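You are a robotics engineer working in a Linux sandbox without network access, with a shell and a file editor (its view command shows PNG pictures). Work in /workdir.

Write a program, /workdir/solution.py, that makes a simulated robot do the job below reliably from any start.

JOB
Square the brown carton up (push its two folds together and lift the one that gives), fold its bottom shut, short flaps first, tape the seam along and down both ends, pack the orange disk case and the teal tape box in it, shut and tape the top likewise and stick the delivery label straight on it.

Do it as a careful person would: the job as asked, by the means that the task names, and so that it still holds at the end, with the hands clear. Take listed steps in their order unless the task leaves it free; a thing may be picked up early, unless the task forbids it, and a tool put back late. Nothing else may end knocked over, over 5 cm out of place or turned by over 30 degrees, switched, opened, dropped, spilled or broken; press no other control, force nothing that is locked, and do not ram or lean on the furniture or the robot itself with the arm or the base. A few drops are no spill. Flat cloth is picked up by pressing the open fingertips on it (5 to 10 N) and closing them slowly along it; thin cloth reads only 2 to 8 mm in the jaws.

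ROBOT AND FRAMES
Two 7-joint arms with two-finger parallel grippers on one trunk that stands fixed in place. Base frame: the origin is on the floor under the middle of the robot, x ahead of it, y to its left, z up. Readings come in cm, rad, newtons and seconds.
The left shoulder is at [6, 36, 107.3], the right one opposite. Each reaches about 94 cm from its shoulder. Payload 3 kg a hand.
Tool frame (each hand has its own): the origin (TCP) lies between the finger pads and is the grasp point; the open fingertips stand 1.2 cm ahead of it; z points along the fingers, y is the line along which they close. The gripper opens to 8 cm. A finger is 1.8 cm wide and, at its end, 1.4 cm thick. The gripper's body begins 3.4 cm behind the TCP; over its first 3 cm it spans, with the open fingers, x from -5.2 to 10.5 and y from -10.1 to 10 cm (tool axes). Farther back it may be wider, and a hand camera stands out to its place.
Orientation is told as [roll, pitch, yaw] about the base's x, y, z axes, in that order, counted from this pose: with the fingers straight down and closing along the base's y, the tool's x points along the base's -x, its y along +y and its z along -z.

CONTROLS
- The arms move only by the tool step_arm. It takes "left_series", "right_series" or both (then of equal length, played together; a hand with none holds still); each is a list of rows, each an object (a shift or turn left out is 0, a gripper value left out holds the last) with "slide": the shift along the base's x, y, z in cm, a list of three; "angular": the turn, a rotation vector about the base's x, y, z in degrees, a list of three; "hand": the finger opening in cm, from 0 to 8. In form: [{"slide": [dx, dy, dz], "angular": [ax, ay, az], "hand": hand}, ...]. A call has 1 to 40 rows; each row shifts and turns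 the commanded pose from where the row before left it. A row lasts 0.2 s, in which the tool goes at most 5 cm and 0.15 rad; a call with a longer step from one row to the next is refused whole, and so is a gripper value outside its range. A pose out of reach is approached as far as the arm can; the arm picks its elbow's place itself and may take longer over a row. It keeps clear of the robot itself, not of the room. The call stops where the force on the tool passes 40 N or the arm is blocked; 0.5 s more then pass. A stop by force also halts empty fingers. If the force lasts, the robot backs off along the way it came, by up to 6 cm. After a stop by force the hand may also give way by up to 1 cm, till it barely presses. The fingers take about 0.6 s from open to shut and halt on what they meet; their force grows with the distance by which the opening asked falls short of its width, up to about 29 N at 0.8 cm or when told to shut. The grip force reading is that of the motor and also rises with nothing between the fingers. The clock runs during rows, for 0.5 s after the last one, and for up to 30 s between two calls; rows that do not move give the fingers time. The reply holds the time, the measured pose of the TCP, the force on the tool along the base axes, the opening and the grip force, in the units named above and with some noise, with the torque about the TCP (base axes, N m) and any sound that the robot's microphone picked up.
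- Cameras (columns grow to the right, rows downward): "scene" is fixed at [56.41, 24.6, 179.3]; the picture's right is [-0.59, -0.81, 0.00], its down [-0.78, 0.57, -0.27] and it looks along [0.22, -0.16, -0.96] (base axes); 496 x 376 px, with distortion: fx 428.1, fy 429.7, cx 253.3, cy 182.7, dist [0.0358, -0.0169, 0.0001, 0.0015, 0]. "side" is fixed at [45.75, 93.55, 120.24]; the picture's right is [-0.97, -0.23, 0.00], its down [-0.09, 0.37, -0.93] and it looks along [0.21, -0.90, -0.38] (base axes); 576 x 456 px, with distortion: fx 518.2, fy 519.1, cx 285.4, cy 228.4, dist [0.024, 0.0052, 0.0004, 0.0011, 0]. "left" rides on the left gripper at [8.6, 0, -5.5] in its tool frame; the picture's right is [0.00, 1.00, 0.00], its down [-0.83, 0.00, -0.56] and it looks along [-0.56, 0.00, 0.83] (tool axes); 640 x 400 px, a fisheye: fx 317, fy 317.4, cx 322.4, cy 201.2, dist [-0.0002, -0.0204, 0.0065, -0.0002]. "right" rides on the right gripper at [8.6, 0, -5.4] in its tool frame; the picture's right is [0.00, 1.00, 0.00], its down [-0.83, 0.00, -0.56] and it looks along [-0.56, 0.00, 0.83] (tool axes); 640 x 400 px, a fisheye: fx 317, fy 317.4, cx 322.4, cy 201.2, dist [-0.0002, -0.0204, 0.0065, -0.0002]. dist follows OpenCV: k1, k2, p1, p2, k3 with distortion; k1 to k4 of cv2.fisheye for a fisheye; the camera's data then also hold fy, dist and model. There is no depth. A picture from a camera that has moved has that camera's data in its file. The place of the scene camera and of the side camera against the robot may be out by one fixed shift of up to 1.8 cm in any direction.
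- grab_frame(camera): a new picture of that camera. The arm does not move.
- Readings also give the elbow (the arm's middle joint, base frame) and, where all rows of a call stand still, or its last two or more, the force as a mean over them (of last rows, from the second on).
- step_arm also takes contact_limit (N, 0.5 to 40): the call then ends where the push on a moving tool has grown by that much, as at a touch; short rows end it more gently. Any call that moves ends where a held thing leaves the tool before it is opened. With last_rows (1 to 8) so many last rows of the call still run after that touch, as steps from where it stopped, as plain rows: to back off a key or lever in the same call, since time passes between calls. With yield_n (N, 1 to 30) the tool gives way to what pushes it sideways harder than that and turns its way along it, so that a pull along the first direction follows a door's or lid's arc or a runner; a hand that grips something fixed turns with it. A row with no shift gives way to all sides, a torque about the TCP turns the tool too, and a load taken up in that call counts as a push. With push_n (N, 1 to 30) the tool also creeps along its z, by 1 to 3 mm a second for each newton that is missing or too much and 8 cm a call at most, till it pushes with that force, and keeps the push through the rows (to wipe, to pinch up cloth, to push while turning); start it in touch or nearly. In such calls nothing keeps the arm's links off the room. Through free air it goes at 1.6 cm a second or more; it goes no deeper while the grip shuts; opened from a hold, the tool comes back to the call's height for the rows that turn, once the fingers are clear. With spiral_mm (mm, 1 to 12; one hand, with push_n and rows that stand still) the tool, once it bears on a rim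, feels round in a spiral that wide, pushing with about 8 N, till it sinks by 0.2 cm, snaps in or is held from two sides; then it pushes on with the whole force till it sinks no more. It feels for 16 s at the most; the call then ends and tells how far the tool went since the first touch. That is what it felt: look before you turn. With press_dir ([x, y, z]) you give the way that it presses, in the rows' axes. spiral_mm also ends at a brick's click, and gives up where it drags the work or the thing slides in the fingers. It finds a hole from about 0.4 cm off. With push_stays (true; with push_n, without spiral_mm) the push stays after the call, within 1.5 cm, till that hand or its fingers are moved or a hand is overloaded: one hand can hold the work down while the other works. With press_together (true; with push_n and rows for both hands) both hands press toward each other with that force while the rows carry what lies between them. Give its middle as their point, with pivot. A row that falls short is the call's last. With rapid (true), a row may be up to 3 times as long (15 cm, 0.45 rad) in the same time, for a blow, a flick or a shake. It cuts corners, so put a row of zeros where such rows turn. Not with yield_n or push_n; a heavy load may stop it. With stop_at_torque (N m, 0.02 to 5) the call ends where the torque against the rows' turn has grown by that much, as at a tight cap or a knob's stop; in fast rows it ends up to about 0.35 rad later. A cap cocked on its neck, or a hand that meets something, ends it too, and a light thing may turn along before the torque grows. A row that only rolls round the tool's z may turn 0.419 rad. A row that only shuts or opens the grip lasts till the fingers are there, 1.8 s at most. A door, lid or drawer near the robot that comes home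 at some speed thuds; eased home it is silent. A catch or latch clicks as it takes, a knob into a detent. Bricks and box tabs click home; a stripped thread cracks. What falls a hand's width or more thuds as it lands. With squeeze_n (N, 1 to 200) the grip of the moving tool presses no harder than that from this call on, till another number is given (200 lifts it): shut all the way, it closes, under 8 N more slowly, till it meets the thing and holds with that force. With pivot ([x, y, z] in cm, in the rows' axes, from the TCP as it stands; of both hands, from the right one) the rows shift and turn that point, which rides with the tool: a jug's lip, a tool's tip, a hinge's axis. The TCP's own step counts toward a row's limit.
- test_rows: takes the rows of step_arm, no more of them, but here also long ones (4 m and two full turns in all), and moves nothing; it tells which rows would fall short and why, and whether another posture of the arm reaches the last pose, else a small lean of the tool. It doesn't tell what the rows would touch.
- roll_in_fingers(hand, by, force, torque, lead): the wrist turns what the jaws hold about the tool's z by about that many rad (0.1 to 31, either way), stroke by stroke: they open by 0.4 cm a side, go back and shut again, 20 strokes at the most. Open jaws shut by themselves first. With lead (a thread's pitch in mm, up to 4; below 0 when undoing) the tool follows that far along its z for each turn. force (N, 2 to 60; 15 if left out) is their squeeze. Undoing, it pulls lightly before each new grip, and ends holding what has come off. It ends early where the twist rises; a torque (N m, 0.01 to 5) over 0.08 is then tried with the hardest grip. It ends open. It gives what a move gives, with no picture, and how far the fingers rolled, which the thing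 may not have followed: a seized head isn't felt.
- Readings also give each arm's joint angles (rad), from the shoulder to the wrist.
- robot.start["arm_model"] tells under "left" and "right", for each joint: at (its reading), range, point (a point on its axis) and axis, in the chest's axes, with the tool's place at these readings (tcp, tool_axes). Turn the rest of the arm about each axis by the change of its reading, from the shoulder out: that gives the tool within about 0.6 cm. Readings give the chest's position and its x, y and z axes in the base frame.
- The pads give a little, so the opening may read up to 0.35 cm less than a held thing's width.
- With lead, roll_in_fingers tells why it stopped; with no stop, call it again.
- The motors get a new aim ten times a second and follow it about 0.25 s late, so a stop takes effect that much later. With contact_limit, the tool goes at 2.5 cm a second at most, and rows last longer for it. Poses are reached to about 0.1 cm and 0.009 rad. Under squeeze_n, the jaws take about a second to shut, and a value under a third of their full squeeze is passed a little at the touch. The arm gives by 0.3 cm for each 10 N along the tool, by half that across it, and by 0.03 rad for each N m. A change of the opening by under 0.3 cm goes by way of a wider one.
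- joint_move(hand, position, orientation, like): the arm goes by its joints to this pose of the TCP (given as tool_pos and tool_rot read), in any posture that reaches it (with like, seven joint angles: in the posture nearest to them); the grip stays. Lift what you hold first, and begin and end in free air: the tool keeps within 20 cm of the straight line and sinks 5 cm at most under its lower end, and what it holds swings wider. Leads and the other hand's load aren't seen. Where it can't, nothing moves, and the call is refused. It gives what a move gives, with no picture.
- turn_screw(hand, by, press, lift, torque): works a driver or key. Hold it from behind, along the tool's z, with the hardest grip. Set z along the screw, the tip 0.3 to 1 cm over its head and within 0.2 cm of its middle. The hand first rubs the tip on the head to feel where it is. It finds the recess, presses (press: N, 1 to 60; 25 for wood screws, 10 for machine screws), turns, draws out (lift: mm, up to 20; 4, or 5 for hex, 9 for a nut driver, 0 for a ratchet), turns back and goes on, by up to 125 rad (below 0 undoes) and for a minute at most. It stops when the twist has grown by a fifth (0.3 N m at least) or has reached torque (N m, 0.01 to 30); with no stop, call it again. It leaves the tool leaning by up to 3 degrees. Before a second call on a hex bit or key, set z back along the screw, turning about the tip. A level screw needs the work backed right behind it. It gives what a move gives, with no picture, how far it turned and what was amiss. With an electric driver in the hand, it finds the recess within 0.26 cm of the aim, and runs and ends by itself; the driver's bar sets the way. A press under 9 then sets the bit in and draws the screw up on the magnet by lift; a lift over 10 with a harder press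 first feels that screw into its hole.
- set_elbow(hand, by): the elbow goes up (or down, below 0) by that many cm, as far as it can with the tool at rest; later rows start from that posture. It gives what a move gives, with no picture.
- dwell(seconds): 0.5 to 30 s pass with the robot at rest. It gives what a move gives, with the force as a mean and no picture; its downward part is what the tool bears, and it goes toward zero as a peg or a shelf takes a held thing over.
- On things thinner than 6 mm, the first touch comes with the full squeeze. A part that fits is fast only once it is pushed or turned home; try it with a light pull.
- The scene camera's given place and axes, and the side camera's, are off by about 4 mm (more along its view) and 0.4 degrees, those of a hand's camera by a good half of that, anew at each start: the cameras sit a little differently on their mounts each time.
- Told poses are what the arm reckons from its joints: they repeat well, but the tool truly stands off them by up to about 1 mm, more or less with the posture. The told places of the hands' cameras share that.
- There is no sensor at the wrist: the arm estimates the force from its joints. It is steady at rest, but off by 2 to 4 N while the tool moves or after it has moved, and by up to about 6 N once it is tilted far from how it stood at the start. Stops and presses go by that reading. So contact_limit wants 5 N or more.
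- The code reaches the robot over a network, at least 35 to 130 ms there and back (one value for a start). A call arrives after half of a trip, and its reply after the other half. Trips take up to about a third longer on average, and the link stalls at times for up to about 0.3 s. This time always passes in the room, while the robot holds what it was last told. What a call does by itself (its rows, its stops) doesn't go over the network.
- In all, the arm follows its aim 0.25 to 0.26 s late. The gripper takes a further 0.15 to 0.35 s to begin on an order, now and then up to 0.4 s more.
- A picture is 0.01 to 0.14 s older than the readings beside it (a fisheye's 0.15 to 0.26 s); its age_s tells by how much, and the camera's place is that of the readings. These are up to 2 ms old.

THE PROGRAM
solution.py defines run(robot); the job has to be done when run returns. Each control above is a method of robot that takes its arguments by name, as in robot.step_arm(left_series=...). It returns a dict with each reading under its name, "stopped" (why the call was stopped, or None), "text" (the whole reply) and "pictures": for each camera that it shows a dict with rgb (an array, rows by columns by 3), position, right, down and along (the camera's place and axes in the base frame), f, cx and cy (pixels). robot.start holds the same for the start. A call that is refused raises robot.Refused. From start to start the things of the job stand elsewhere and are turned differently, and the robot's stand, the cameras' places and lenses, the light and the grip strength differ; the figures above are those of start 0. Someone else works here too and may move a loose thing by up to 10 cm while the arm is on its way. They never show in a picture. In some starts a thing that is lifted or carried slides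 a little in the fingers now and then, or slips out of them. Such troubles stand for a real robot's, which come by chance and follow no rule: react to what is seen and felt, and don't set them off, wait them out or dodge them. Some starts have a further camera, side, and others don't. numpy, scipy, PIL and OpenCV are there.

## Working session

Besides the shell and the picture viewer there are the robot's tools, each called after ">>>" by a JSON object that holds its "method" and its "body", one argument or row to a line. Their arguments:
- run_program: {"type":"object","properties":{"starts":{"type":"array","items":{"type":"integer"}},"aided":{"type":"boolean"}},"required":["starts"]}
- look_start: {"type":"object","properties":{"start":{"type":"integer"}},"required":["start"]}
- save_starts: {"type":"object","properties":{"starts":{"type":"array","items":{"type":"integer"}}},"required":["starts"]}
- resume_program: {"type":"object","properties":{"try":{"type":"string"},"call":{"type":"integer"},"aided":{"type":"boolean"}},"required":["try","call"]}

Start 0 reads:
time_s: 0.0
left_tool_pos: [43.46, 39.49, 101.59]
left_tool_rot: [0.001, 0.0, 0.0]
left_contact_force: [0.0, 0.0, 0.0]
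left_wrist_torque: [0.0, 0.0, 0.0]
left_opening: 8.02
left_grip_force: 0.0
left_joint angles: [-0.108, -0.459, 0.017, 2.688, 0.009, 0.911, -0.098]
left_elbow: [-0.49, 35.11, 139.28]
right_tool_pos: [48.38, -2.65, 107.98]
right_tool_rot: [0.0, 0.0, 0.002]
right_contact_force: [0.0, 0.0, 0.0]
right_wrist_torque: [0.0, 0.0, 0.0]
right_opening: 8.02
right_grip_force: 0.0
right_joint angles: [0.546, -0.031, 0.119, 2.082, 0.003, 1.091, 0.663]
right_elbow: [11.69, -31.39, 139.1]
chest position: [-0.01, -0.02, 107.3]
chest axes: [[1.0, 0.0, 0.0], [0.0, 1.0, 0.0], [0.0, 0.0, 1.0]]
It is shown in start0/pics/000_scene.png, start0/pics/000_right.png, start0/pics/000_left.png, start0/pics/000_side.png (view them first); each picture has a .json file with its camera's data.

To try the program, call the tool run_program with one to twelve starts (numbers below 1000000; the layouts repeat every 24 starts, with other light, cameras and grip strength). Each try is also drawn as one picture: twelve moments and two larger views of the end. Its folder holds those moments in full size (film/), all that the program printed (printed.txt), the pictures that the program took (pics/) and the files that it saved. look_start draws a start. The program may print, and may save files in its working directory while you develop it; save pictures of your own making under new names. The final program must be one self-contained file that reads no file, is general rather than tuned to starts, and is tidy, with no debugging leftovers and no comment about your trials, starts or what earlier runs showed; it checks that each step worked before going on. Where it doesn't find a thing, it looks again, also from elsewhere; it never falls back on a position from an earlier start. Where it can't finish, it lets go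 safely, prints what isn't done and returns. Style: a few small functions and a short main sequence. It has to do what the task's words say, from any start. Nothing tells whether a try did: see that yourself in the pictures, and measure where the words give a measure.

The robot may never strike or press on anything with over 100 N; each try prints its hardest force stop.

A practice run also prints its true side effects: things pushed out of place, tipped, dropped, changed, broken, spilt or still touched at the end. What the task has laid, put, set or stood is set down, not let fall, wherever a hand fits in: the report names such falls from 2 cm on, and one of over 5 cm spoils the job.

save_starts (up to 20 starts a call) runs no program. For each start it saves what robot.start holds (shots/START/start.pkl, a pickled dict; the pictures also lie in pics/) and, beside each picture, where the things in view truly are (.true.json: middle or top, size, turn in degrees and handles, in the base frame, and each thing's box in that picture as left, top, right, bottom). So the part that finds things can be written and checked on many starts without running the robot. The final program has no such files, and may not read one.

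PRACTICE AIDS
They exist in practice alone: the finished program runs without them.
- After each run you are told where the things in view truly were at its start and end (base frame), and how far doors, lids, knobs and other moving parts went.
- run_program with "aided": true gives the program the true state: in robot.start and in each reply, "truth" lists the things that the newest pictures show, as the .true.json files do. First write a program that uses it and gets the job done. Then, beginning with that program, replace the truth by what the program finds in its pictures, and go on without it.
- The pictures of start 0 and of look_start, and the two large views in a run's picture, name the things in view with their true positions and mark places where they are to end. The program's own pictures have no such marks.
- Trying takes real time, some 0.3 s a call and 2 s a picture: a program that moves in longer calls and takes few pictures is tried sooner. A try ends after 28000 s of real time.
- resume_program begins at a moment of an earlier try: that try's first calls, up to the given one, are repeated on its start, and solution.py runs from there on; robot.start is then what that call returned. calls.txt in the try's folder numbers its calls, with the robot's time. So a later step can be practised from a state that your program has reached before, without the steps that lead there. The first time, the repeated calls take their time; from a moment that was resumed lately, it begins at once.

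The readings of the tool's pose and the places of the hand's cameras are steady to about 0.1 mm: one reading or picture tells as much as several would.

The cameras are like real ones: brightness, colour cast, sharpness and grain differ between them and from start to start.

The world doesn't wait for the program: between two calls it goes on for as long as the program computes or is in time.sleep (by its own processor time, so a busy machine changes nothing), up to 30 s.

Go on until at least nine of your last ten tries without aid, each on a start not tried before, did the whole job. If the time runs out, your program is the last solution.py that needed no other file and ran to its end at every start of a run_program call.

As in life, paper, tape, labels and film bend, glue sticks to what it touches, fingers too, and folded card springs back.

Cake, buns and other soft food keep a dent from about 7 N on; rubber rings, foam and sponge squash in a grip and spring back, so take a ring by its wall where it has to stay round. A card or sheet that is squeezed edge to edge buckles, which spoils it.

```bash
cd /workdir; ls -laR . | head -50; nproc; free -g; python3 -c "import cv2, scipy, numpy; print(cv2.__version__, scipy.__version__, numpy.__version__)"; cat start0/pics/*.json
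```

```text
.:
total 16
drwxr-xr-x  4 agent agent 4096 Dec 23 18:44 .
drwxr-xr-x 22 root  root  4096 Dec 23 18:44 ..
drwxr-xr-x  2 agent agent 4096 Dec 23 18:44 pics
drwxr-xr-x  3 agent agent 4096 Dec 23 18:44 start0

./pics:
total 8
drwxr-xr-x 2 agent agent 4096 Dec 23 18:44 .
drwxr-xr-x 4 agent agent 4096 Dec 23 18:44 ..

./start0:
total 12
drwxr-xr-x 3 agent agent 4096 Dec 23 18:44 .
drwxr-xr-x 4 agent agent 4096 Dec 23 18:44 ..
drwxr-xr-x 2 agent agent 4096 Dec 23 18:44 pics

./start0/pics:
total 1436
drwxr-xr-x 2 agent agent   4096 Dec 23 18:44 .
drwxr-xr-x 3 agent agent   4096 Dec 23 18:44 ..
-rw-r--r-- 1 agent agent    268 Jan  1  1970 000_left.json
-rw-r--r-- 1 agent agent 394423 Jan  1  1970 000_left.png
-rw-r--r-- 1 agent agent    271 Jan  1  1970 000_right.json
-rw-r--r-- 1 agent agent 370249 Jan  1  1970 000_right.png
-rw-r--r-- 1 agent agent    272 Jan  1  1970 000_scene.json
-rw-r--r-- 1 agent agent 269569 Jan  1  1970 000_scene.png
-rw-r--r-- 1 agent agent    272 Jan  1  1970 000_side.json
-rw-r--r-- 1 agent agent 402155 Jan  1  1970 000_side.png
2
               total        used        free      shared  buff/cache   available
Mem:               3           0           3           0           0           3
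Swap:              0           0           0
4.12.0 1.16.1 2.3.5
{"position": [34.84, 39.43, 107.08], "right": [0.0, 1.0, 0.0014], "down": [0.8271, -0.0008, 0.5622], "along": [0.5622, 0.0012, -0.8271], "f": 317.0, "cx": 322.4, "cy": 201.2, "fy": 317.4, "dist": [-0.0002, -0.0204, 0.0065, -0.0002], "model": "fisheye", "age_s": 0.243}{"position": [39.85, -2.71, 113.53], "right": [-0.0013, 1.0, 0.0001], "down": [0.8266, 0.0009, 0.5629], "along": [0.5629, 0.0008, -0.8266], "f": 317.0, "cx": 322.4, "cy": 201.2, "fy": 317.4, "dist": [-0.0002, -0.0204, 0.0065, -0.0002], "model": "fisheye", "age_s": 0.209}{"position": [56.41, 24.6, 179.3], "right": [-0.5898, -0.8076, 0.0], "down": [-0.777, 0.5674, -0.2727], "along": [0.2202, -0.1608, -0.9621], "f": 428.1, "cx": 253.3, "cy": 182.7, "fy": 429.7, "dist": [0.0358, -0.0169, 0.0001, 0.0015, 0], "model": "radial", "age_s": 0.022}{"position": [45.75, 93.55, 120.24], "right": [-0.973, -0.2307, 0.0], "down": [-0.0874, 0.3687, -0.9254], "along": [0.2135, -0.9005, -0.3789], "f": 518.2, "cx": 285.4, "cy": 228.4, "fy": 519.1, "dist": [0.024, 0.0052, 0.0004, 0.0011, 0], "model": "radial", "age_s": 0.031}
```

View /workdir/start0/pics/000_scene.png

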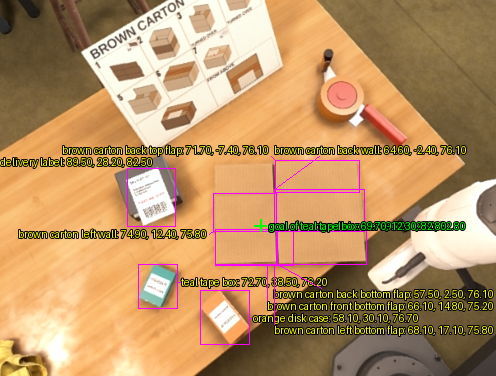

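View /workdir/start0/pics/000_side.png

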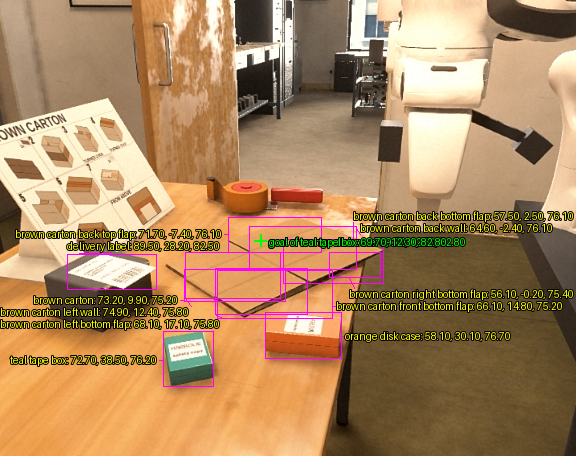

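View /workdir/start0/pics/000_left.png

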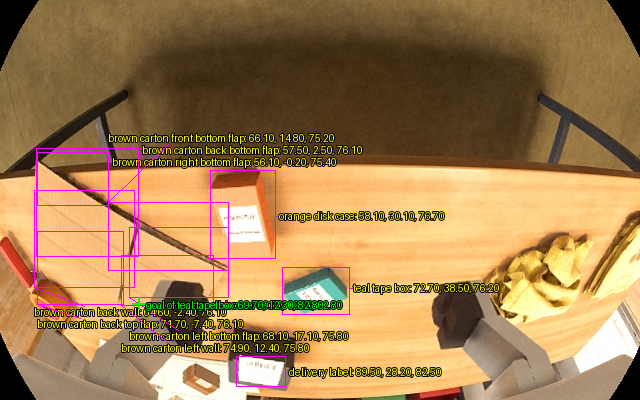

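View /workdir/start0/pics/000_right.png

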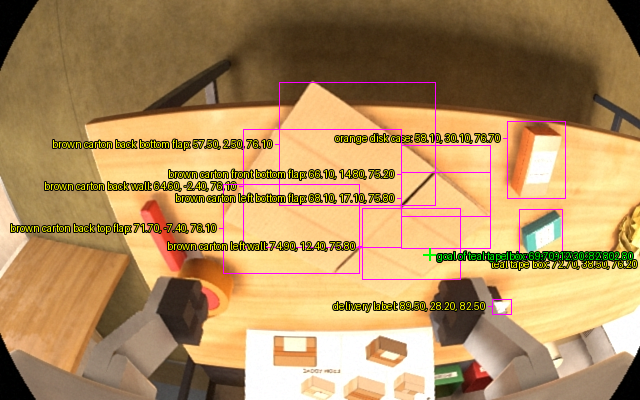

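>>> {"method": "save_starts", "body": {
  "starts": [0,1,2,3,4,5,6,7,8,9,10,11,12,13,14,15,16,17,18,19]
}}

```text
shots/0: start.pkl, pics/000_scene.true.json, pics/000_right.true.json, pics/000_left.true.json, pics/000_side.true.json
shots/1: start.pkl, pics/000_scene.true.json, pics/000_right.true.json, pics/000_left.true.json, pics/000_side.true.json
shots/2: start.pkl, pics/000_scene.true.json, pics/000_right.true.json, pics/000_left.true.json, pics/000_side.true.json
shots/3: start.pkl, pics/000_scene.true.json, pics/000_right.true.json, pics/000_left.true.json, pics/000_side.true.json
shots/4: start.pkl, pics/000_scene.true.json, pics/000_right.true.json, pics/000_left.true.json, pics/000_side.true.json
shots/5: start.pkl, pics/000_scene.true.json, pics/000_right.true.json, pics/000_left.true.json, pics/000_side.true.json
shots/6: start.pkl, pics/000_scene.true.json, pics/000_right.true.json, pics/000_left.true.json, pics/000_side.true.json
shots/7: start.pkl, pics/000_scene.true.json, pics/000_right.true.json, pics/000_left.true.json, pics/000_side.true.json
shots/8: start.pkl, pics/000_scene.true.json, pics/000_right.true.json, pics/000_left.true.json, pics/000_side.true.json
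shots/9: start.pkl, pics/000_scene.true.json, pics/000_right.true.json, pics/000_left.true.json, pics/000_side.true.json
shots/10: start.pkl, pics/000_scene.true.json, pics/000_right.true.json, pics/000_left.true.json, pics/000_side.true.json
shots/11: start.pkl, pics/000_scene.true.json, pics/000_right.true.json, pics/000_left.true.json, pics/000_side.true.json
shots/12: start.pkl, pics/000_scene.true.json, pics/000_right.true.json, pics/000_left.true.json, pics/000_side.true.json
shots/13: start.pkl, pics/000_scene.true.json, pics/000_right.true.json, pics/000_left.true.json, pics/000_side.true.json
shots/14: start.pkl, pics/000_scene.true.json, pics/000_right.true.json, pics/000_left.true.json, pics/000_side.true.json
shots/15: start.pkl, pics/000_scene.true.json, pics/000_right.true.json, pics/000_left.true.json, pics/000_side.true.json
shots/16: start.pkl, pics/000_scene.true.json, pics/000_right.true.json, pics/000_left.true.json, pics/000_side.true.json
shots/17: start.pkl, pics/000_scene.true.json, pics/000_right.true.json, pics/000_left.true.json, pics/000_side.true.json
shots/18: start.pkl, pics/000_scene.true.json, pics/000_right.true.json, pics/000_left.true.json, pics/000_side.true.json
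shots/19: start.pkl, pics/000_scene.true.json, pics/000_right.true.json, pics/000_left.true.json, pics/000_side.true.json
```

>>> {"method": "save_starts", "body": {
  "starts": [20,21,22,23]
}}

```text
shots/20: start.pkl, pics/000_scene.true.json, pics/000_right.true.json, pics/000_left.true.json, pics/000_side.true.json
shots/21: start.pkl, pics/000_scene.true.json, pics/000_right.true.json, pics/000_left.true.json, pics/000_side.true.json
shots/22: start.pkl, pics/000_scene.true.json, pics/000_right.true.json, pics/000_left.true.json, pics/000_side.true.json
shots/23: start.pkl, pics/000_scene.true.json, pics/000_right.true.json, pics/000_left.true.json, pics/000_side.true.json
```

```bash
cd /workdir; ls shots/0 shots/0/pics; cat shots/0/pics/000_scene.true.json; echo; python3 -c "
import pickle
s=pickle.load(open('shots/0/start.pkl','rb'))
for k,v in s.items():
    if k=='pictures':
        for c,p in v.items(): print(c,{kk:(vv if kk!='rgb' else vv.shape) for kk,vv in p.items()})
    else: print(k,v)
"
```

```text
shots/0:
pics
start.pkl

shots/0/pics:
000_left.json
000_left.png
000_left.true.json
000_right.json
000_right.png
000_right.true.json
000_scene.json
000_scene.png
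000_scene.true.json
000_side.json
000_side.png
000_side.true.json
{"time_s": 0.0, "things": [{"name": "brown carton", "centre": [73.2, 9.9, 75.2], "size": [21.0, 9.6, 0.4], "yaw": -125.0, "tilt": 0, "foot_top_z": [75.0, 75.3]}, {"name": "orange disk case", "centre": [58.1, 30.1, 76.7], "size": [5.5, 10.5, 3.4], "yaw": 95.0, "tilt": 0, "foot_top_z": [75.0, 78.4], "box": [200, 290, 249, 344]}, {"name": "brown carton inside", "top": [69.7, 12.3, 82.8], "size": [19.8, 13.8], "yaw": -125.0}, {"name": "teal tape box", "centre": [72.7, 38.5, 76.2], "size": [5.6, 8.0, 2.4], "yaw": -149.0, "tilt": 0, "foot_top_z": [75.0, 77.4], "box": [138, 264, 177, 308]}, {"name": "delivery label", "centre": [89.5, 28.2, 82.5], "size": [7.6, 11.4, 0.0], "yaw": -103.0, "tilt": 0, "foot_top_z": [82.4, 82.6], "box": [127, 168, 175, 226]}, {"name": "brown carton right bottom flap", "centre": [56.1, -0.2, 75.4], "handles": [[55.1, 3.5, 75.4]], "moves": "turns", "axis": [0.57, 0.82, -0.03], "pivot": [59.3, -2.4, 75.4], "now": -0.0, "shut_open": [90.0, 0.0]}, {"name": "brown carton back bottom flap", "centre": [57.5, 2.5, 76.1], "handles": [[53.2, 1.4, 76.1]], "moves": "turns", "axis": [-0.57, -0.82, 0.0], "pivot": [60.7, 0.3, 76.1], "now": 0.0, "shut_open": [90.0, 0.0], "box": [277, 229, 366, 264]}, {"name": "brown carton back wall", "centre": [64.6, -2.4, 76.1], "moves": "turns", "axis": [-0.82, 0.57, 0.0], "pivot": [58.6, -11.0, 75.9], "now": 178.0, "shut_open": [90.0, 0.0], "box": [274, 189, 364, 231]}, {"name": "brown carton back top flap", "centre": [71.7, -7.4, 76.1], "handles": [[74.2, -9.1, 76.1]], "moves": "turns", "axis": [0.57, 0.82, 0.0], "pivot": [68.6, -5.2, 76.1], "now": 0.0, "shut_open": [90.0, 0.0], "box": [275, 160, 359, 192]}, {"name": "brown carton front bottom flap", "centre": [66.1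, 14.8, 75.2], "handles": [[65.6, 19.3, 75.2]], "moves": "turns", "axis": [0.57, 0.82, 0.0], "pivot": [69.2, 12.6, 75.2], "now": 0.0, "shut_open": [90.0, 0.0], "box": [215, 231, 293, 265]}, {"name": "brown carton left bottom flap", "centre": [68.1, 17.1, 75.8], "handles": [[64.3, 16.8, 75.9]], "moves": "turns", "axis": [-0.57, -0.82, 0.03], "pivot": [71.3, 14.9, 75.8], "now": 0.0, "shut_open": [90.0, 0.0], "box": [215, 229, 276, 264]}, {"name": "brown carton left wall", "centre": [74.9, 12.4, 75.8], "moves": "turns", "axis": [-0.82, 0.57, 0.0], "pivot": [70.6, 6.2, 75.9], "now": 2.0, "shut_open": [90.0, 0.0], "box": [213, 193, 276, 231]}]}
stopped None
text time_s: 0.0
left_tool_pos: [43.46, 39.49, 101.59]
left_tool_rot: [0.001, 0.0, 0.0]
left_contact_force: [0.0, 0.0, 0.0]
left_wrist_torque: [0.0, 0.0, 0.0]
left_opening: 8.02
left_grip_force: 0.0
left_joint angles: [-0.108, -0.459, 0.017, 2.688, 0.009, 0.911, -0.098]
left_elbow: [-0.49, 35.11, 139.28]
right_tool_pos: [48.38, -2.65, 107.98]
right_tool_rot: [0.0, 0.0, 0.002]
right_contact_force: [0.0, 0.0, 0.0]
right_wrist_torque: [0.0, 0.0, 0.0]
right_opening: 8.02
right_grip_force: 0.0
right_joint angles: [0.546, -0.031, 0.119, 2.082, 0.003, 1.091, 0.663]
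right_elbow: [11.69, -31.39, 139.1]
chest position: [-0.01, -0.02, 107.3]
chest axes: [[1.0, 0.0, 0.0], [0.0, 1.0, 0.0], [0.0, 0.0, 1.0]]
time_s 0.0
left_tool_pos [43.46, 39.49, 101.59]
left_tool_rot [0.001, 0.0, 0.0]
left_contact_force [0.0, 0.0, 0.0]
left_wrist_torque [0.0, 0.0, 0.0]
left_opening 8.02
left_grip_force 0.0
left_joint angles [-0.108, -0.459, 0.017, 2.688, 0.009, 0.911, -0.098]
left_elbow [-0.49, 35.11, 139.28]
right_tool_pos [48.38, -2.65, 107.98]
right_tool_rot [0.0, 0.0, 0.002]
right_contact_force [0.0, 0.0, 0.0]
right_wrist_torque [0.0, 0.0, 0.0]
right_opening 8.02
right_grip_force 0.0
right_joint angles [0.546, -0.031, 0.119, 2.082, 0.003, 1.091, 0.663]
right_elbow [11.69, -31.39, 139.1]
chest position [-0.01, -0.02, 107.3]
chest axes [[1.0, 0.0, 0.0], [0.0, 1.0, 0.0], [0.0, 0.0, 1.0]]
scene {'position': array([ 56.41,  24.6 , 179.3 ]), 'right': array([-0.5898, -0.8076,  0.    ]), 'down': array([-0.777 ,  0.5674, -0.2727]), 'along': array([ 0.2202, -0.1608, -0.9621]), 'f': 428.1, 'cx': 253.3, 'cy': 182.7, 'fy': 429.7, 'dist': array([ 0.0358, -0.0169,  0.0001,  0.0015,  0.    ]), 'model': 'radial', 'age_s': 0.022, 'rgb': (376, 496, 3)}
right {'position': array([ 39.85,  -2.71, 113.53]), 'right': array([-1.3e-03,  1.0e+00,  1.0e-04]), 'down': array([0.8266, 0.0009, 0.5629]), 'along': array([ 5.629e-01,  8.000e-04, -8.266e-01]), 'f': 317.0, 'cx': 322.4, 'cy': 201.2, 'fy': 317.4, 'dist': array([-0.0002, -0.0204,  0.0065, -0.0002]), 'model': 'fisheye', 'age_s': 0.209, 'rgb': (400, 640, 3)}
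left {'position': array([ 34.84,  39.43, 107.08]), 'right': array([0.    , 1.    , 0.0014]), 'down': array([ 8.271e-01, -8.000e-04,  5.622e-01]), 'along': array([ 0.5622,  0.0012, -0.8271]), 'f': 317.0, 'cx': 322.4, 'cy': 201.2, 'fy': 317.4, 'dist': array([-0.0002, -0.0204,  0.0065, -0.0002]), 'model': 'fisheye', 'age_s': 0.243, 'rgb': (400, 640, 3)}
side {'position': array([ 45.75,  93.55, 120.24]), 'right': array([-0.973 , -0.2307,  0.    ]), 'down': array([-0.0874,  0.3687, -0.9254]), 'along': array([ 0.2135, -0.9005, -0.3789]), 'f': 518.2, 'cx': 285.4, 'cy': 228.4, 'fy': 519.1, 'dist': array([0.024 , 0.0052, 0.0004, 0.0011, 0.    ]), 'model': 'radial', 'age_s': 0.031, 'rgb': (456, 576, 3)}
arm_model {'left': {'at': [-0.10891, -0.45815, 0.01658, 2.68798, 0.0082, 0.91193, -0.09861], 'range': [[-2.86234, 2.86234], [-1.72788, 1.72788], [-2.86234, 2.86234], [0.10472, 3.03687], [-2.86234, 2.86234], [-0.57596, 3.12414], [-3.64774, 2.07694]], 'point': [[6.0, 36.0, 0.0], [6.0, 36.0, 0.0], [-7.89, 34.48, 28.34], [-0.52, 35.15, 31.99], [34.72, 38.59, 14.99], [34.72, 38.59, 14.99], [43.47, 39.47, 4.29]], 'axis': [[0.0, 0.0, -1.0], [-0.1087, 0.9941, 0.0], [0.4397, 0.0481, -0.8969], [-0.0938, 0.9956, 0.0074], [-0.7866, -0.0786, 0.6124], [-0.0988, 0.9951, 0.0009], [0.0003, -0.0009, 1.0]], 'slides': [False, False, False, False, False, False, False], 'tcp': [43.47, 39.48, -5.71], 'tool_axes': [[-1.0, -0.0004, 0.0003], [-0.0004, 1.0, 0.0009], [-0.0003, 0.0009, -1.0]]}, 'right': {'at': [0.54681, -0.03089, 0.11903, 2.08235, 0.00332, 1.09013, 0.6627], 'range': [[-2.86234, 2.86234], [-1.72788, 1.72788], [-2.86234, 2.86234], [0.10472, 3.03687], [-2.86234, 2.86234], [-0.57596, 3.12414], [-3.64774, 2.07694]], 'point': [[6.0, -36.0, 0.0], [6.0, -36.0, 0.0], [5.17, -36.51, 31.58], [11.65, -31.41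, 31.84], [41.45, -8.06, 21.39], [41.45, -8.06, 21.39], [48.38, -2.64, 10.69]], 'axis': [[0.0, 0.0, 1.0], [-0.5199, 0.8542, 0.0], [-0.0264, -0.016, 0.9995], [-0.6177, 0.7864, -0.0037], [0.6983, 0.5463, -0.4625], [-0.6165, 0.7873, -0.0008], [0.0003, -0.0007, -1.0]], 'slides': [False, False, False, False, False, False, False], 'tcp': [48.38, -2.65, 0.69], 'tool_axes': [[-1.0, -0.0016, -0.0003], [-0.0016, 1.0, -0.0007], [0.0003, -0.0007, -1.0]]}}
```

```bash
cd /workdir; mkdir -p tmp; cat > tmp/mont.py <<'E'
import sys,cv2,numpy as np
def mont(files,out,cols=3,scale=1.0,labels=None):
    ims=[cv2.imread(f) if isinstance(f,str) else f for f in files]
    h=max(i.shape[0] for i in ims); w=max(i.shape[1] for i in ims)
    rows=(len(ims)+cols-1)//cols
    M=np.zeros((rows*h,cols*w,3),np.uint8)
    for k,i in enumerate(ims):
        i=i.copy()
        lab=labels[k] if labels else (files[k][-28:] if isinstance(files[k],str) else str(k))
        cv2.putText(i,lab,(3,14),0,0.5,(0,0,0),3);cv2.putText(i,lab,(3,14),0,0.5,(0,255,255),1)
        M[k//cols*h:k//cols*h+i.shape[0],k%cols*w:k%cols*w+i.shape[1]]=i
    if scale!=1: M=cv2.resize(M,None,fx=scale,fy=scale,interpolation=cv2.INTER_AREA if scale<1 else cv2.INTER_CUBIC)
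    cv2.imwrite(out,M)
if __name__=='__main__':
    mont(sys.argv[4:],sys.argv[1],int(sys.argv[2]),float(sys.argv[3]))
E
python3 tmp/mont.py tmp/a.png 4 1 $(for i in 0 1 2 3 4 5 6 7 8 9 10 11; do echo shots/$i/pics/000_scene.png; done)
python3 tmp/mont.py tmp/b.png 4 1 $(for i in 12 13 14 15 16 17 18 19 20 21 22 23; do echo shots/$i/pics/000_scene.png; done)
python3 - <<'E'
import json
for i in range(24):
    T={}
    for c in ['scene','side','left','right']:
        for t in json.load(open(f'shots/{i}/pics/000_{c}.true.json'))['things']: T[t['name']]=t
    print(i,[ (n[:14],t.get('centre',t.get('top')),t['size'],t['yaw']) for n,t in T.items() if 'size' in t])
E
```

```text
0 [('brown carton', [73.2, 9.9, 75.2], [21.0, 9.6, 0.4], -125.0), ('orange disk ca', [58.1, 30.1, 76.7], [5.5, 10.5, 3.4], 95.0), ('brown carton i', [69.7, 12.3, 82.8], [19.8, 13.8], -125.0), ('teal tape box', [72.7, 38.5, 76.2], [5.6, 8.0, 2.4], -149.0), ('delivery label', [89.5, 28.2, 82.5], [7.6, 11.4, 0.0], -103.0)]
1 [('brown carton', [70.5, 6.5, 75.2], [21.0, 9.6, 0.4], -90.0), ('orange disk ca', [57.6, 32.0, 76.7], [5.5, 10.5, 3.4], -157.0), ('brown carton i', [66.3, 6.5, 82.8], [19.8, 13.8], -90.0), ('teal tape box', [69.7, 31.3, 76.2], [5.6, 8.0, 2.4], 49.0), ('delivery label', [89.5, 27.5, 82.5], [7.6, 11.4, 0.0], -90.0), ('red tape gun', [75.4, -28.6, 77.9], [30.7, 12.5, 5.8], 2.0)]
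2 [('brown carton', [74.7, -11.5, 75.2], [21.0, 9.6, 0.4], -109.0), ('orange disk ca', [68.5, 14.1, 76.7], [5.5, 10.5, 3.4], 100.0), ('brown carton i', [70.7, -10.1, 82.8], [19.8, 13.8], -109.0), ('teal tape box', [80.3, 10.9, 76.2], [5.6, 8.0, 2.4], -23.0), ('delivery label', [92.0, 9.9, 82.5], [7.6, 11.4, 0.0], -120.0), ('red tape gun', [70.9, -48.3, 77.9], [30.7, 12.5, 5.8], 14.0)]
3 [('brown carton', [67.8, -18.3, 75.2], [21.0, 9.6, 0.4], -69.0), ('orange disk ca', [62.8, 6.3, 76.7], [5.5, 10.5, 3.4], -111.0), ('brown carton i', [63.9, -19.8, 82.8], [19.8, 13.8], -69.0), ('teal tape box', [78.0, 5.2, 76.2], [5.6, 8.0, 2.4], -174.0), ('delivery label', [87.1, 7.2, 82.5], [7.6, 11.4, 0.0], -87.0), ('label feeder', [89.7, 7.3, 78.7], [12.0, 11.8, 7.5], -87.0)]
4 [('brown carton', [70.3, -12.7, 75.2], [21.0, 9.6, 0.4], -62.0), ('orange disk ca', [61.5, 6.6, 76.7], [5.5, 10.5, 3.4], 76.0), ('brown carton i', [66.6, -14.7, 82.8], [19.8, 13.8], -62.0), ('teal tape box', [65.2, 16.6, 76.2], [5.6, 8.0, 2.4], -12.0), ('delivery label', [87.0, 8.3, 82.5], [7.6, 11.4, 0.0], -77.0), ('red tape gun', [70.0, -46.7, 77.9], [30.7, 12.5, 5.8], 1.0), ('label feeder', [89.6, 8.9, 78.7], [12.0, 11.8, 7.5], -77.0)]
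5 [('brown carton', [65.8, -7.1, 75.2], [21.0, 9.6, 0.4], -60.0), ('orange disk ca', [59.6, 12.2, 76.7], [5.5, 10.5, 3.4], -75.0), ('brown carton i', [62.1, -9.2, 82.8], [19.8, 13.8], -60.0), ('teal tape box', [80.8, 11.1, 76.2], [5.6, 8.0, 2.4], 7.0), ('delivery label', [90.1, 17.7, 82.5], [7.6, 11.4, 0.0], -79.0), ('red tape gun', [79.4, -37.2, 77.9], [30.7, 12.5, 5.8], 11.0)]
6 [('brown carton', [63.7, -25.6, 75.2], [21.0, 9.6, 0.4], -90.0), ('orange disk ca', [63.6, -2.3, 76.7], [5.5, 10.5, 3.4], -152.0), ('brown carton i', [59.5, -25.6, 82.8], [19.8, 13.8], -90.0), ('teal tape box', [78.0, 4.1, 76.2], [5.6, 8.0, 2.4], -118.0), ('delivery label', [89.6, -5.3, 82.5], [7.6, 11.4, 0.0], -70.0)]
7 [('brown carton', [74.8, -3.1, 75.2], [21.0, 9.6, 0.4], -101.0), ('orange disk ca', [80.4, 36.3, 76.7], [5.5, 10.5, 3.4], 29.0), ('brown carton i', [70.7, -2.3, 82.8], [19.8, 13.8], -101.0), ('teal tape box', [67.7, 19.4, 76.2], [5.6, 8.0, 2.4], -76.0), ('delivery label', [92.5, 28.5, 82.5], [7.6, 11.4, 0.0], -81.0), ('red tape gun', [86.8, -32.6, 77.9], [30.7, 12.5, 5.8], 0.0)]
8 [('brown carton', [74.1, -16.2, 75.2], [21.0, 9.6, 0.4], -81.0), ('orange disk ca', [61.3, 18.7, 76.7], [5.5, 10.5, 3.4], 106.0), ('brown carton i', [69.9, -16.8, 82.8], [19.8, 13.8], -81.0), ('teal tape box', [73.9, 11.1, 76.2], [5.6, 8.0, 2.4], 3.0), ('delivery label', [89.8, 8.0, 82.5], [7.6, 11.4, 0.0], -88.0), ('red tape gun', [71.4, -48.9, 77.9], [30.7, 12.5, 5.8], -6.0)]
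9 [('brown carton', [69.2, -6.5, 75.2], [21.0, 9.6, 0.4], -62.0), ('orange disk ca', [70.4, 31.3, 76.7], [5.5, 10.5, 3.4], -46.0), ('brown carton i', [65.5, -8.5, 82.8], [19.8, 13.8], -62.0), ('teal tape box', [61.7, 11.4, 76.2], [5.6, 8.0, 2.4], 82.0), ('delivery label', [84.6, 27.5, 82.5], [7.6, 11.4, 0.0], -107.0), ('red tape gun', [74.9, -38.2, 77.9], [30.7, 12.5, 5.8], 14.0)]
10 [('brown carton', [63.9, -12.0, 75.2], [21.0, 9.6, 0.4], -91.0), ('orange disk ca', [75.8, 10.1, 76.7], [5.5, 10.5, 3.4], -53.0), ('brown carton i', [59.7, -11.9, 82.8], [19.8, 13.8], -91.0), ('teal tape box', [63.5, 20.0, 76.2], [5.6, 8.0, 2.4], 64.0), ('delivery label', [90.0, 5.5, 82.5], [7.6, 11.4, 0.0], -104.0)]
11 [('brown carton', [67.2, -17.0, 75.2], [21.0, 9.6, 0.4], -81.0), ('orange disk ca', [62.8, 19.8, 76.7], [5.5, 10.5, 3.4], 4.0), ('brown carton i', [63.0, -17.6, 82.8], [19.8, 13.8], -81.0), ('teal tape box', [61.0, 3.1, 76.2], [5.6, 8.0, 2.4], -39.0), ('delivery label', [82.2, 13.2, 82.5], [7.6, 11.4, 0.0], -64.0), ('label feeder', [84.5, 14.3, 78.7], [12.0, 11.8, 7.5], -64.0), ('red tape gun', [77.3, -50.6, 77.9], [30.7, 12.5, 5.8], 2.0)]
12 [('brown carton', [64.6, -3.0, 75.2], [21.0, 9.6, 0.4], -80.0), ('orange disk ca', [63.9, 23.9, 76.7], [5.5, 10.5, 3.4], 86.0), ('brown carton i', [60.5, -3.7, 82.8], [19.8, 13.8], -80.0), ('teal tape box', [76.6, 22.1, 76.2], [5.6, 8.0, 2.4], -175.0), ('delivery label', [87.5, 20.4, 82.5], [7.6, 11.4, 0.0], -106.0)]
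13 [('orange disk ca', [62.6, 33.7, 76.7], [5.5, 10.5, 3.4], 46.0), ('brown carton i', [69.9, 8.2, 82.8], [19.8, 13.8], -113.0), ('teal tape box', [76.0, 24.5, 76.2], [5.6, 8.0, 2.4], 152.0), ('delivery label', [86.6, 30.5, 82.5], [7.6, 11.4, 0.0], -96.0)]
14 [('brown carton', [70.3, -3.3, 75.2], [21.0, 9.6, 0.4], -100.0), ('orange disk ca', [57.4, 18.0, 76.7], [5.5, 10.5, 3.4], -9.0), ('brown carton i', [66.2, -2.5, 82.8], [19.8, 13.8], -100.0), ('teal tape box', [70.2, 26.7, 76.2], [5.6, 8.0, 2.4], 119.0), ('delivery label', [89.5, 17.5, 82.5], [7.6, 11.4, 0.0], -90.0), ('label feeder', [92.1, 17.5, 78.7], [12.0, 11.8, 7.5], -90.0)]
15 [('brown carton', [70.5, -3.5, 75.2], [21.0, 9.6, 0.4], -90.0), ('orange disk ca', [76.6, 13.6, 76.7], [5.5, 10.5, 3.4], -176.0), ('brown carton i', [66.3, -3.5, 82.8], [19.8, 13.8], -90.0), ('teal tape box', [74.0, 24.4, 76.2], [5.6, 8.0, 2.4], -96.0), ('delivery label', [89.5, 17.5, 82.5], [7.6, 11.4, 0.0], -90.0)]
16 [('brown carton', [63.8, 9.0, 75.2], [21.0, 9.6, 0.4], -66.0), ('orange disk ca', [64.0, 29.7, 76.7], [5.5, 10.5, 3.4], -107.0), ('brown carton i', [59.9, 7.3, 82.8], [19.8, 13.8], -66.0), ('teal tape box', [77.6, 29.5, 76.2], [5.6, 8.0, 2.4], -90.0), ('delivery label', [89.9, 26.0, 82.5], [7.6, 11.4, 0.0], -102.0)]
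17 [('brown carton', [68.8, -5.9, 75.2], [21.0, 9.6, 0.4], -74.0), ('orange disk ca', [60.8, 19.7, 76.7], [5.5, 10.5, 3.4], 65.0), ('brown carton i', [64.8, -7.1, 82.8], [19.8, 13.8], -74.0), ('teal tape box', [72.9, 20.8, 76.2], [5.6, 8.0, 2.4], -98.0), ('delivery label', [87.1, 14.7, 82.5], [7.6, 11.4, 0.0], -123.0), ('red tape gun', [76.6, -39.8, 77.9], [30.7, 12.5, 5.8], 8.0)]
18 [('brown carton', [65.9, -9.1, 75.2], [21.0, 9.6, 0.4], -80.0), ('orange disk ca', [74.2, 8.9, 76.7], [5.5, 10.5, 3.4], 116.0), ('brown carton i', [61.8, -9.8, 82.8], [19.8, 13.8], -80.0), ('teal tape box', [68.0, 22.8, 76.2], [5.6, 8.0, 2.4], -166.0), ('delivery label', [91.4, 7.6, 82.5], [7.6, 11.4, 0.0], -76.0)]
19 [('brown carton', [69.7, 8.1, 75.2], [21.0, 9.6, 0.4], -106.0), ('orange disk ca', [59.4, 28.9, 76.7], [5.5, 10.5, 3.4], 31.0), ('brown carton i', [65.7, 9.2, 82.8], [19.8, 13.8], -106.0), ('teal tape box', [71.1, 27.8, 76.2], [5.6, 8.0, 2.4], 166.0), ('delivery label', [85.9, 36.7, 82.5], [7.6, 11.4, 0.0], -118.0), ('red tape gun', [78.4, -28.6, 77.9], [30.7, 12.5, 5.8], -4.0)]
20 [('brown carton', [71.7, -6.6, 75.2], [21.0, 9.6, 0.4], -89.0), ('orange disk ca', [61.3, 18.3, 76.7], [5.5, 10.5, 3.4], -102.0), ('brown carton i', [67.5, -6.7, 82.8], [19.8, 13.8], -89.0), ('teal tape box', [78.7, 15.6, 76.2], [5.6, 8.0, 2.4], 64.0), ('delivery label', [91.0, 8.7, 82.5], [7.6, 11.4, 0.0], -69.0), ('red tape gun', [70.9, -39.5, 77.9], [30.7, 12.5, 5.8], 7.0)]
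21 [('brown carton', [66.6, -15.0, 75.2], [21.0, 9.6, 0.4], -98.0), ('orange disk ca', [65.6, 4.2, 76.7], [5.5, 10.5, 3.4], 127.0), ('brown carton i', [62.4, -14.4, 82.8], [19.8, 13.8], -98.0), ('teal tape box', [60.5, 16.9, 76.2], [5.6, 8.0, 2.4], 28.0), ('delivery label', [89.7, 13.7, 82.5], [7.6, 11.4, 0.0], -119.0), ('red tape gun', [77.6, -48.1, 77.9], [30.7, 12.5, 5.8], 2.0)]
22 [('brown carton', [73.5, -9.1, 75.2], [21.0, 9.6, 0.4], -97.0), ('orange disk ca', [78.3, 14.6, 76.7], [5.5, 10.5, 3.4], -92.0), ('brown carton i', [69.3, -8.5, 82.8], [19.8, 13.8], -97.0), ('teal tape box', [60.0, 9.9, 76.2], [5.6, 8.0, 2.4], 11.0), ('delivery label', [90.8, 11.6, 82.5], [7.6, 11.4, 0.0], -115.0), ('red tape gun', [72.5, -42.1, 77.9], [30.7, 12.5, 5.8], 2.0)]
23 [('brown carton', [73.4, -11.4, 75.2], [21.0, 9.6, 0.4], -79.0), ('orange disk ca', [74.1, 6.4, 76.7], [5.5, 10.5, 3.4], -115.0), ('brown carton i', [69.2, -12.2, 82.8], [19.8, 13.8], -79.0), ('teal tape box', [61.2, 16.2, 76.2], [5.6, 8.0, 2.4], 96.0), ('delivery label', [89.0, 7.7, 82.5], [7.6, 11.4, 0.0], -100.0), ('label feeder', [91.6, 7.2, 78.7], [12.0, 11.8, 7.5], -100.0)]
```

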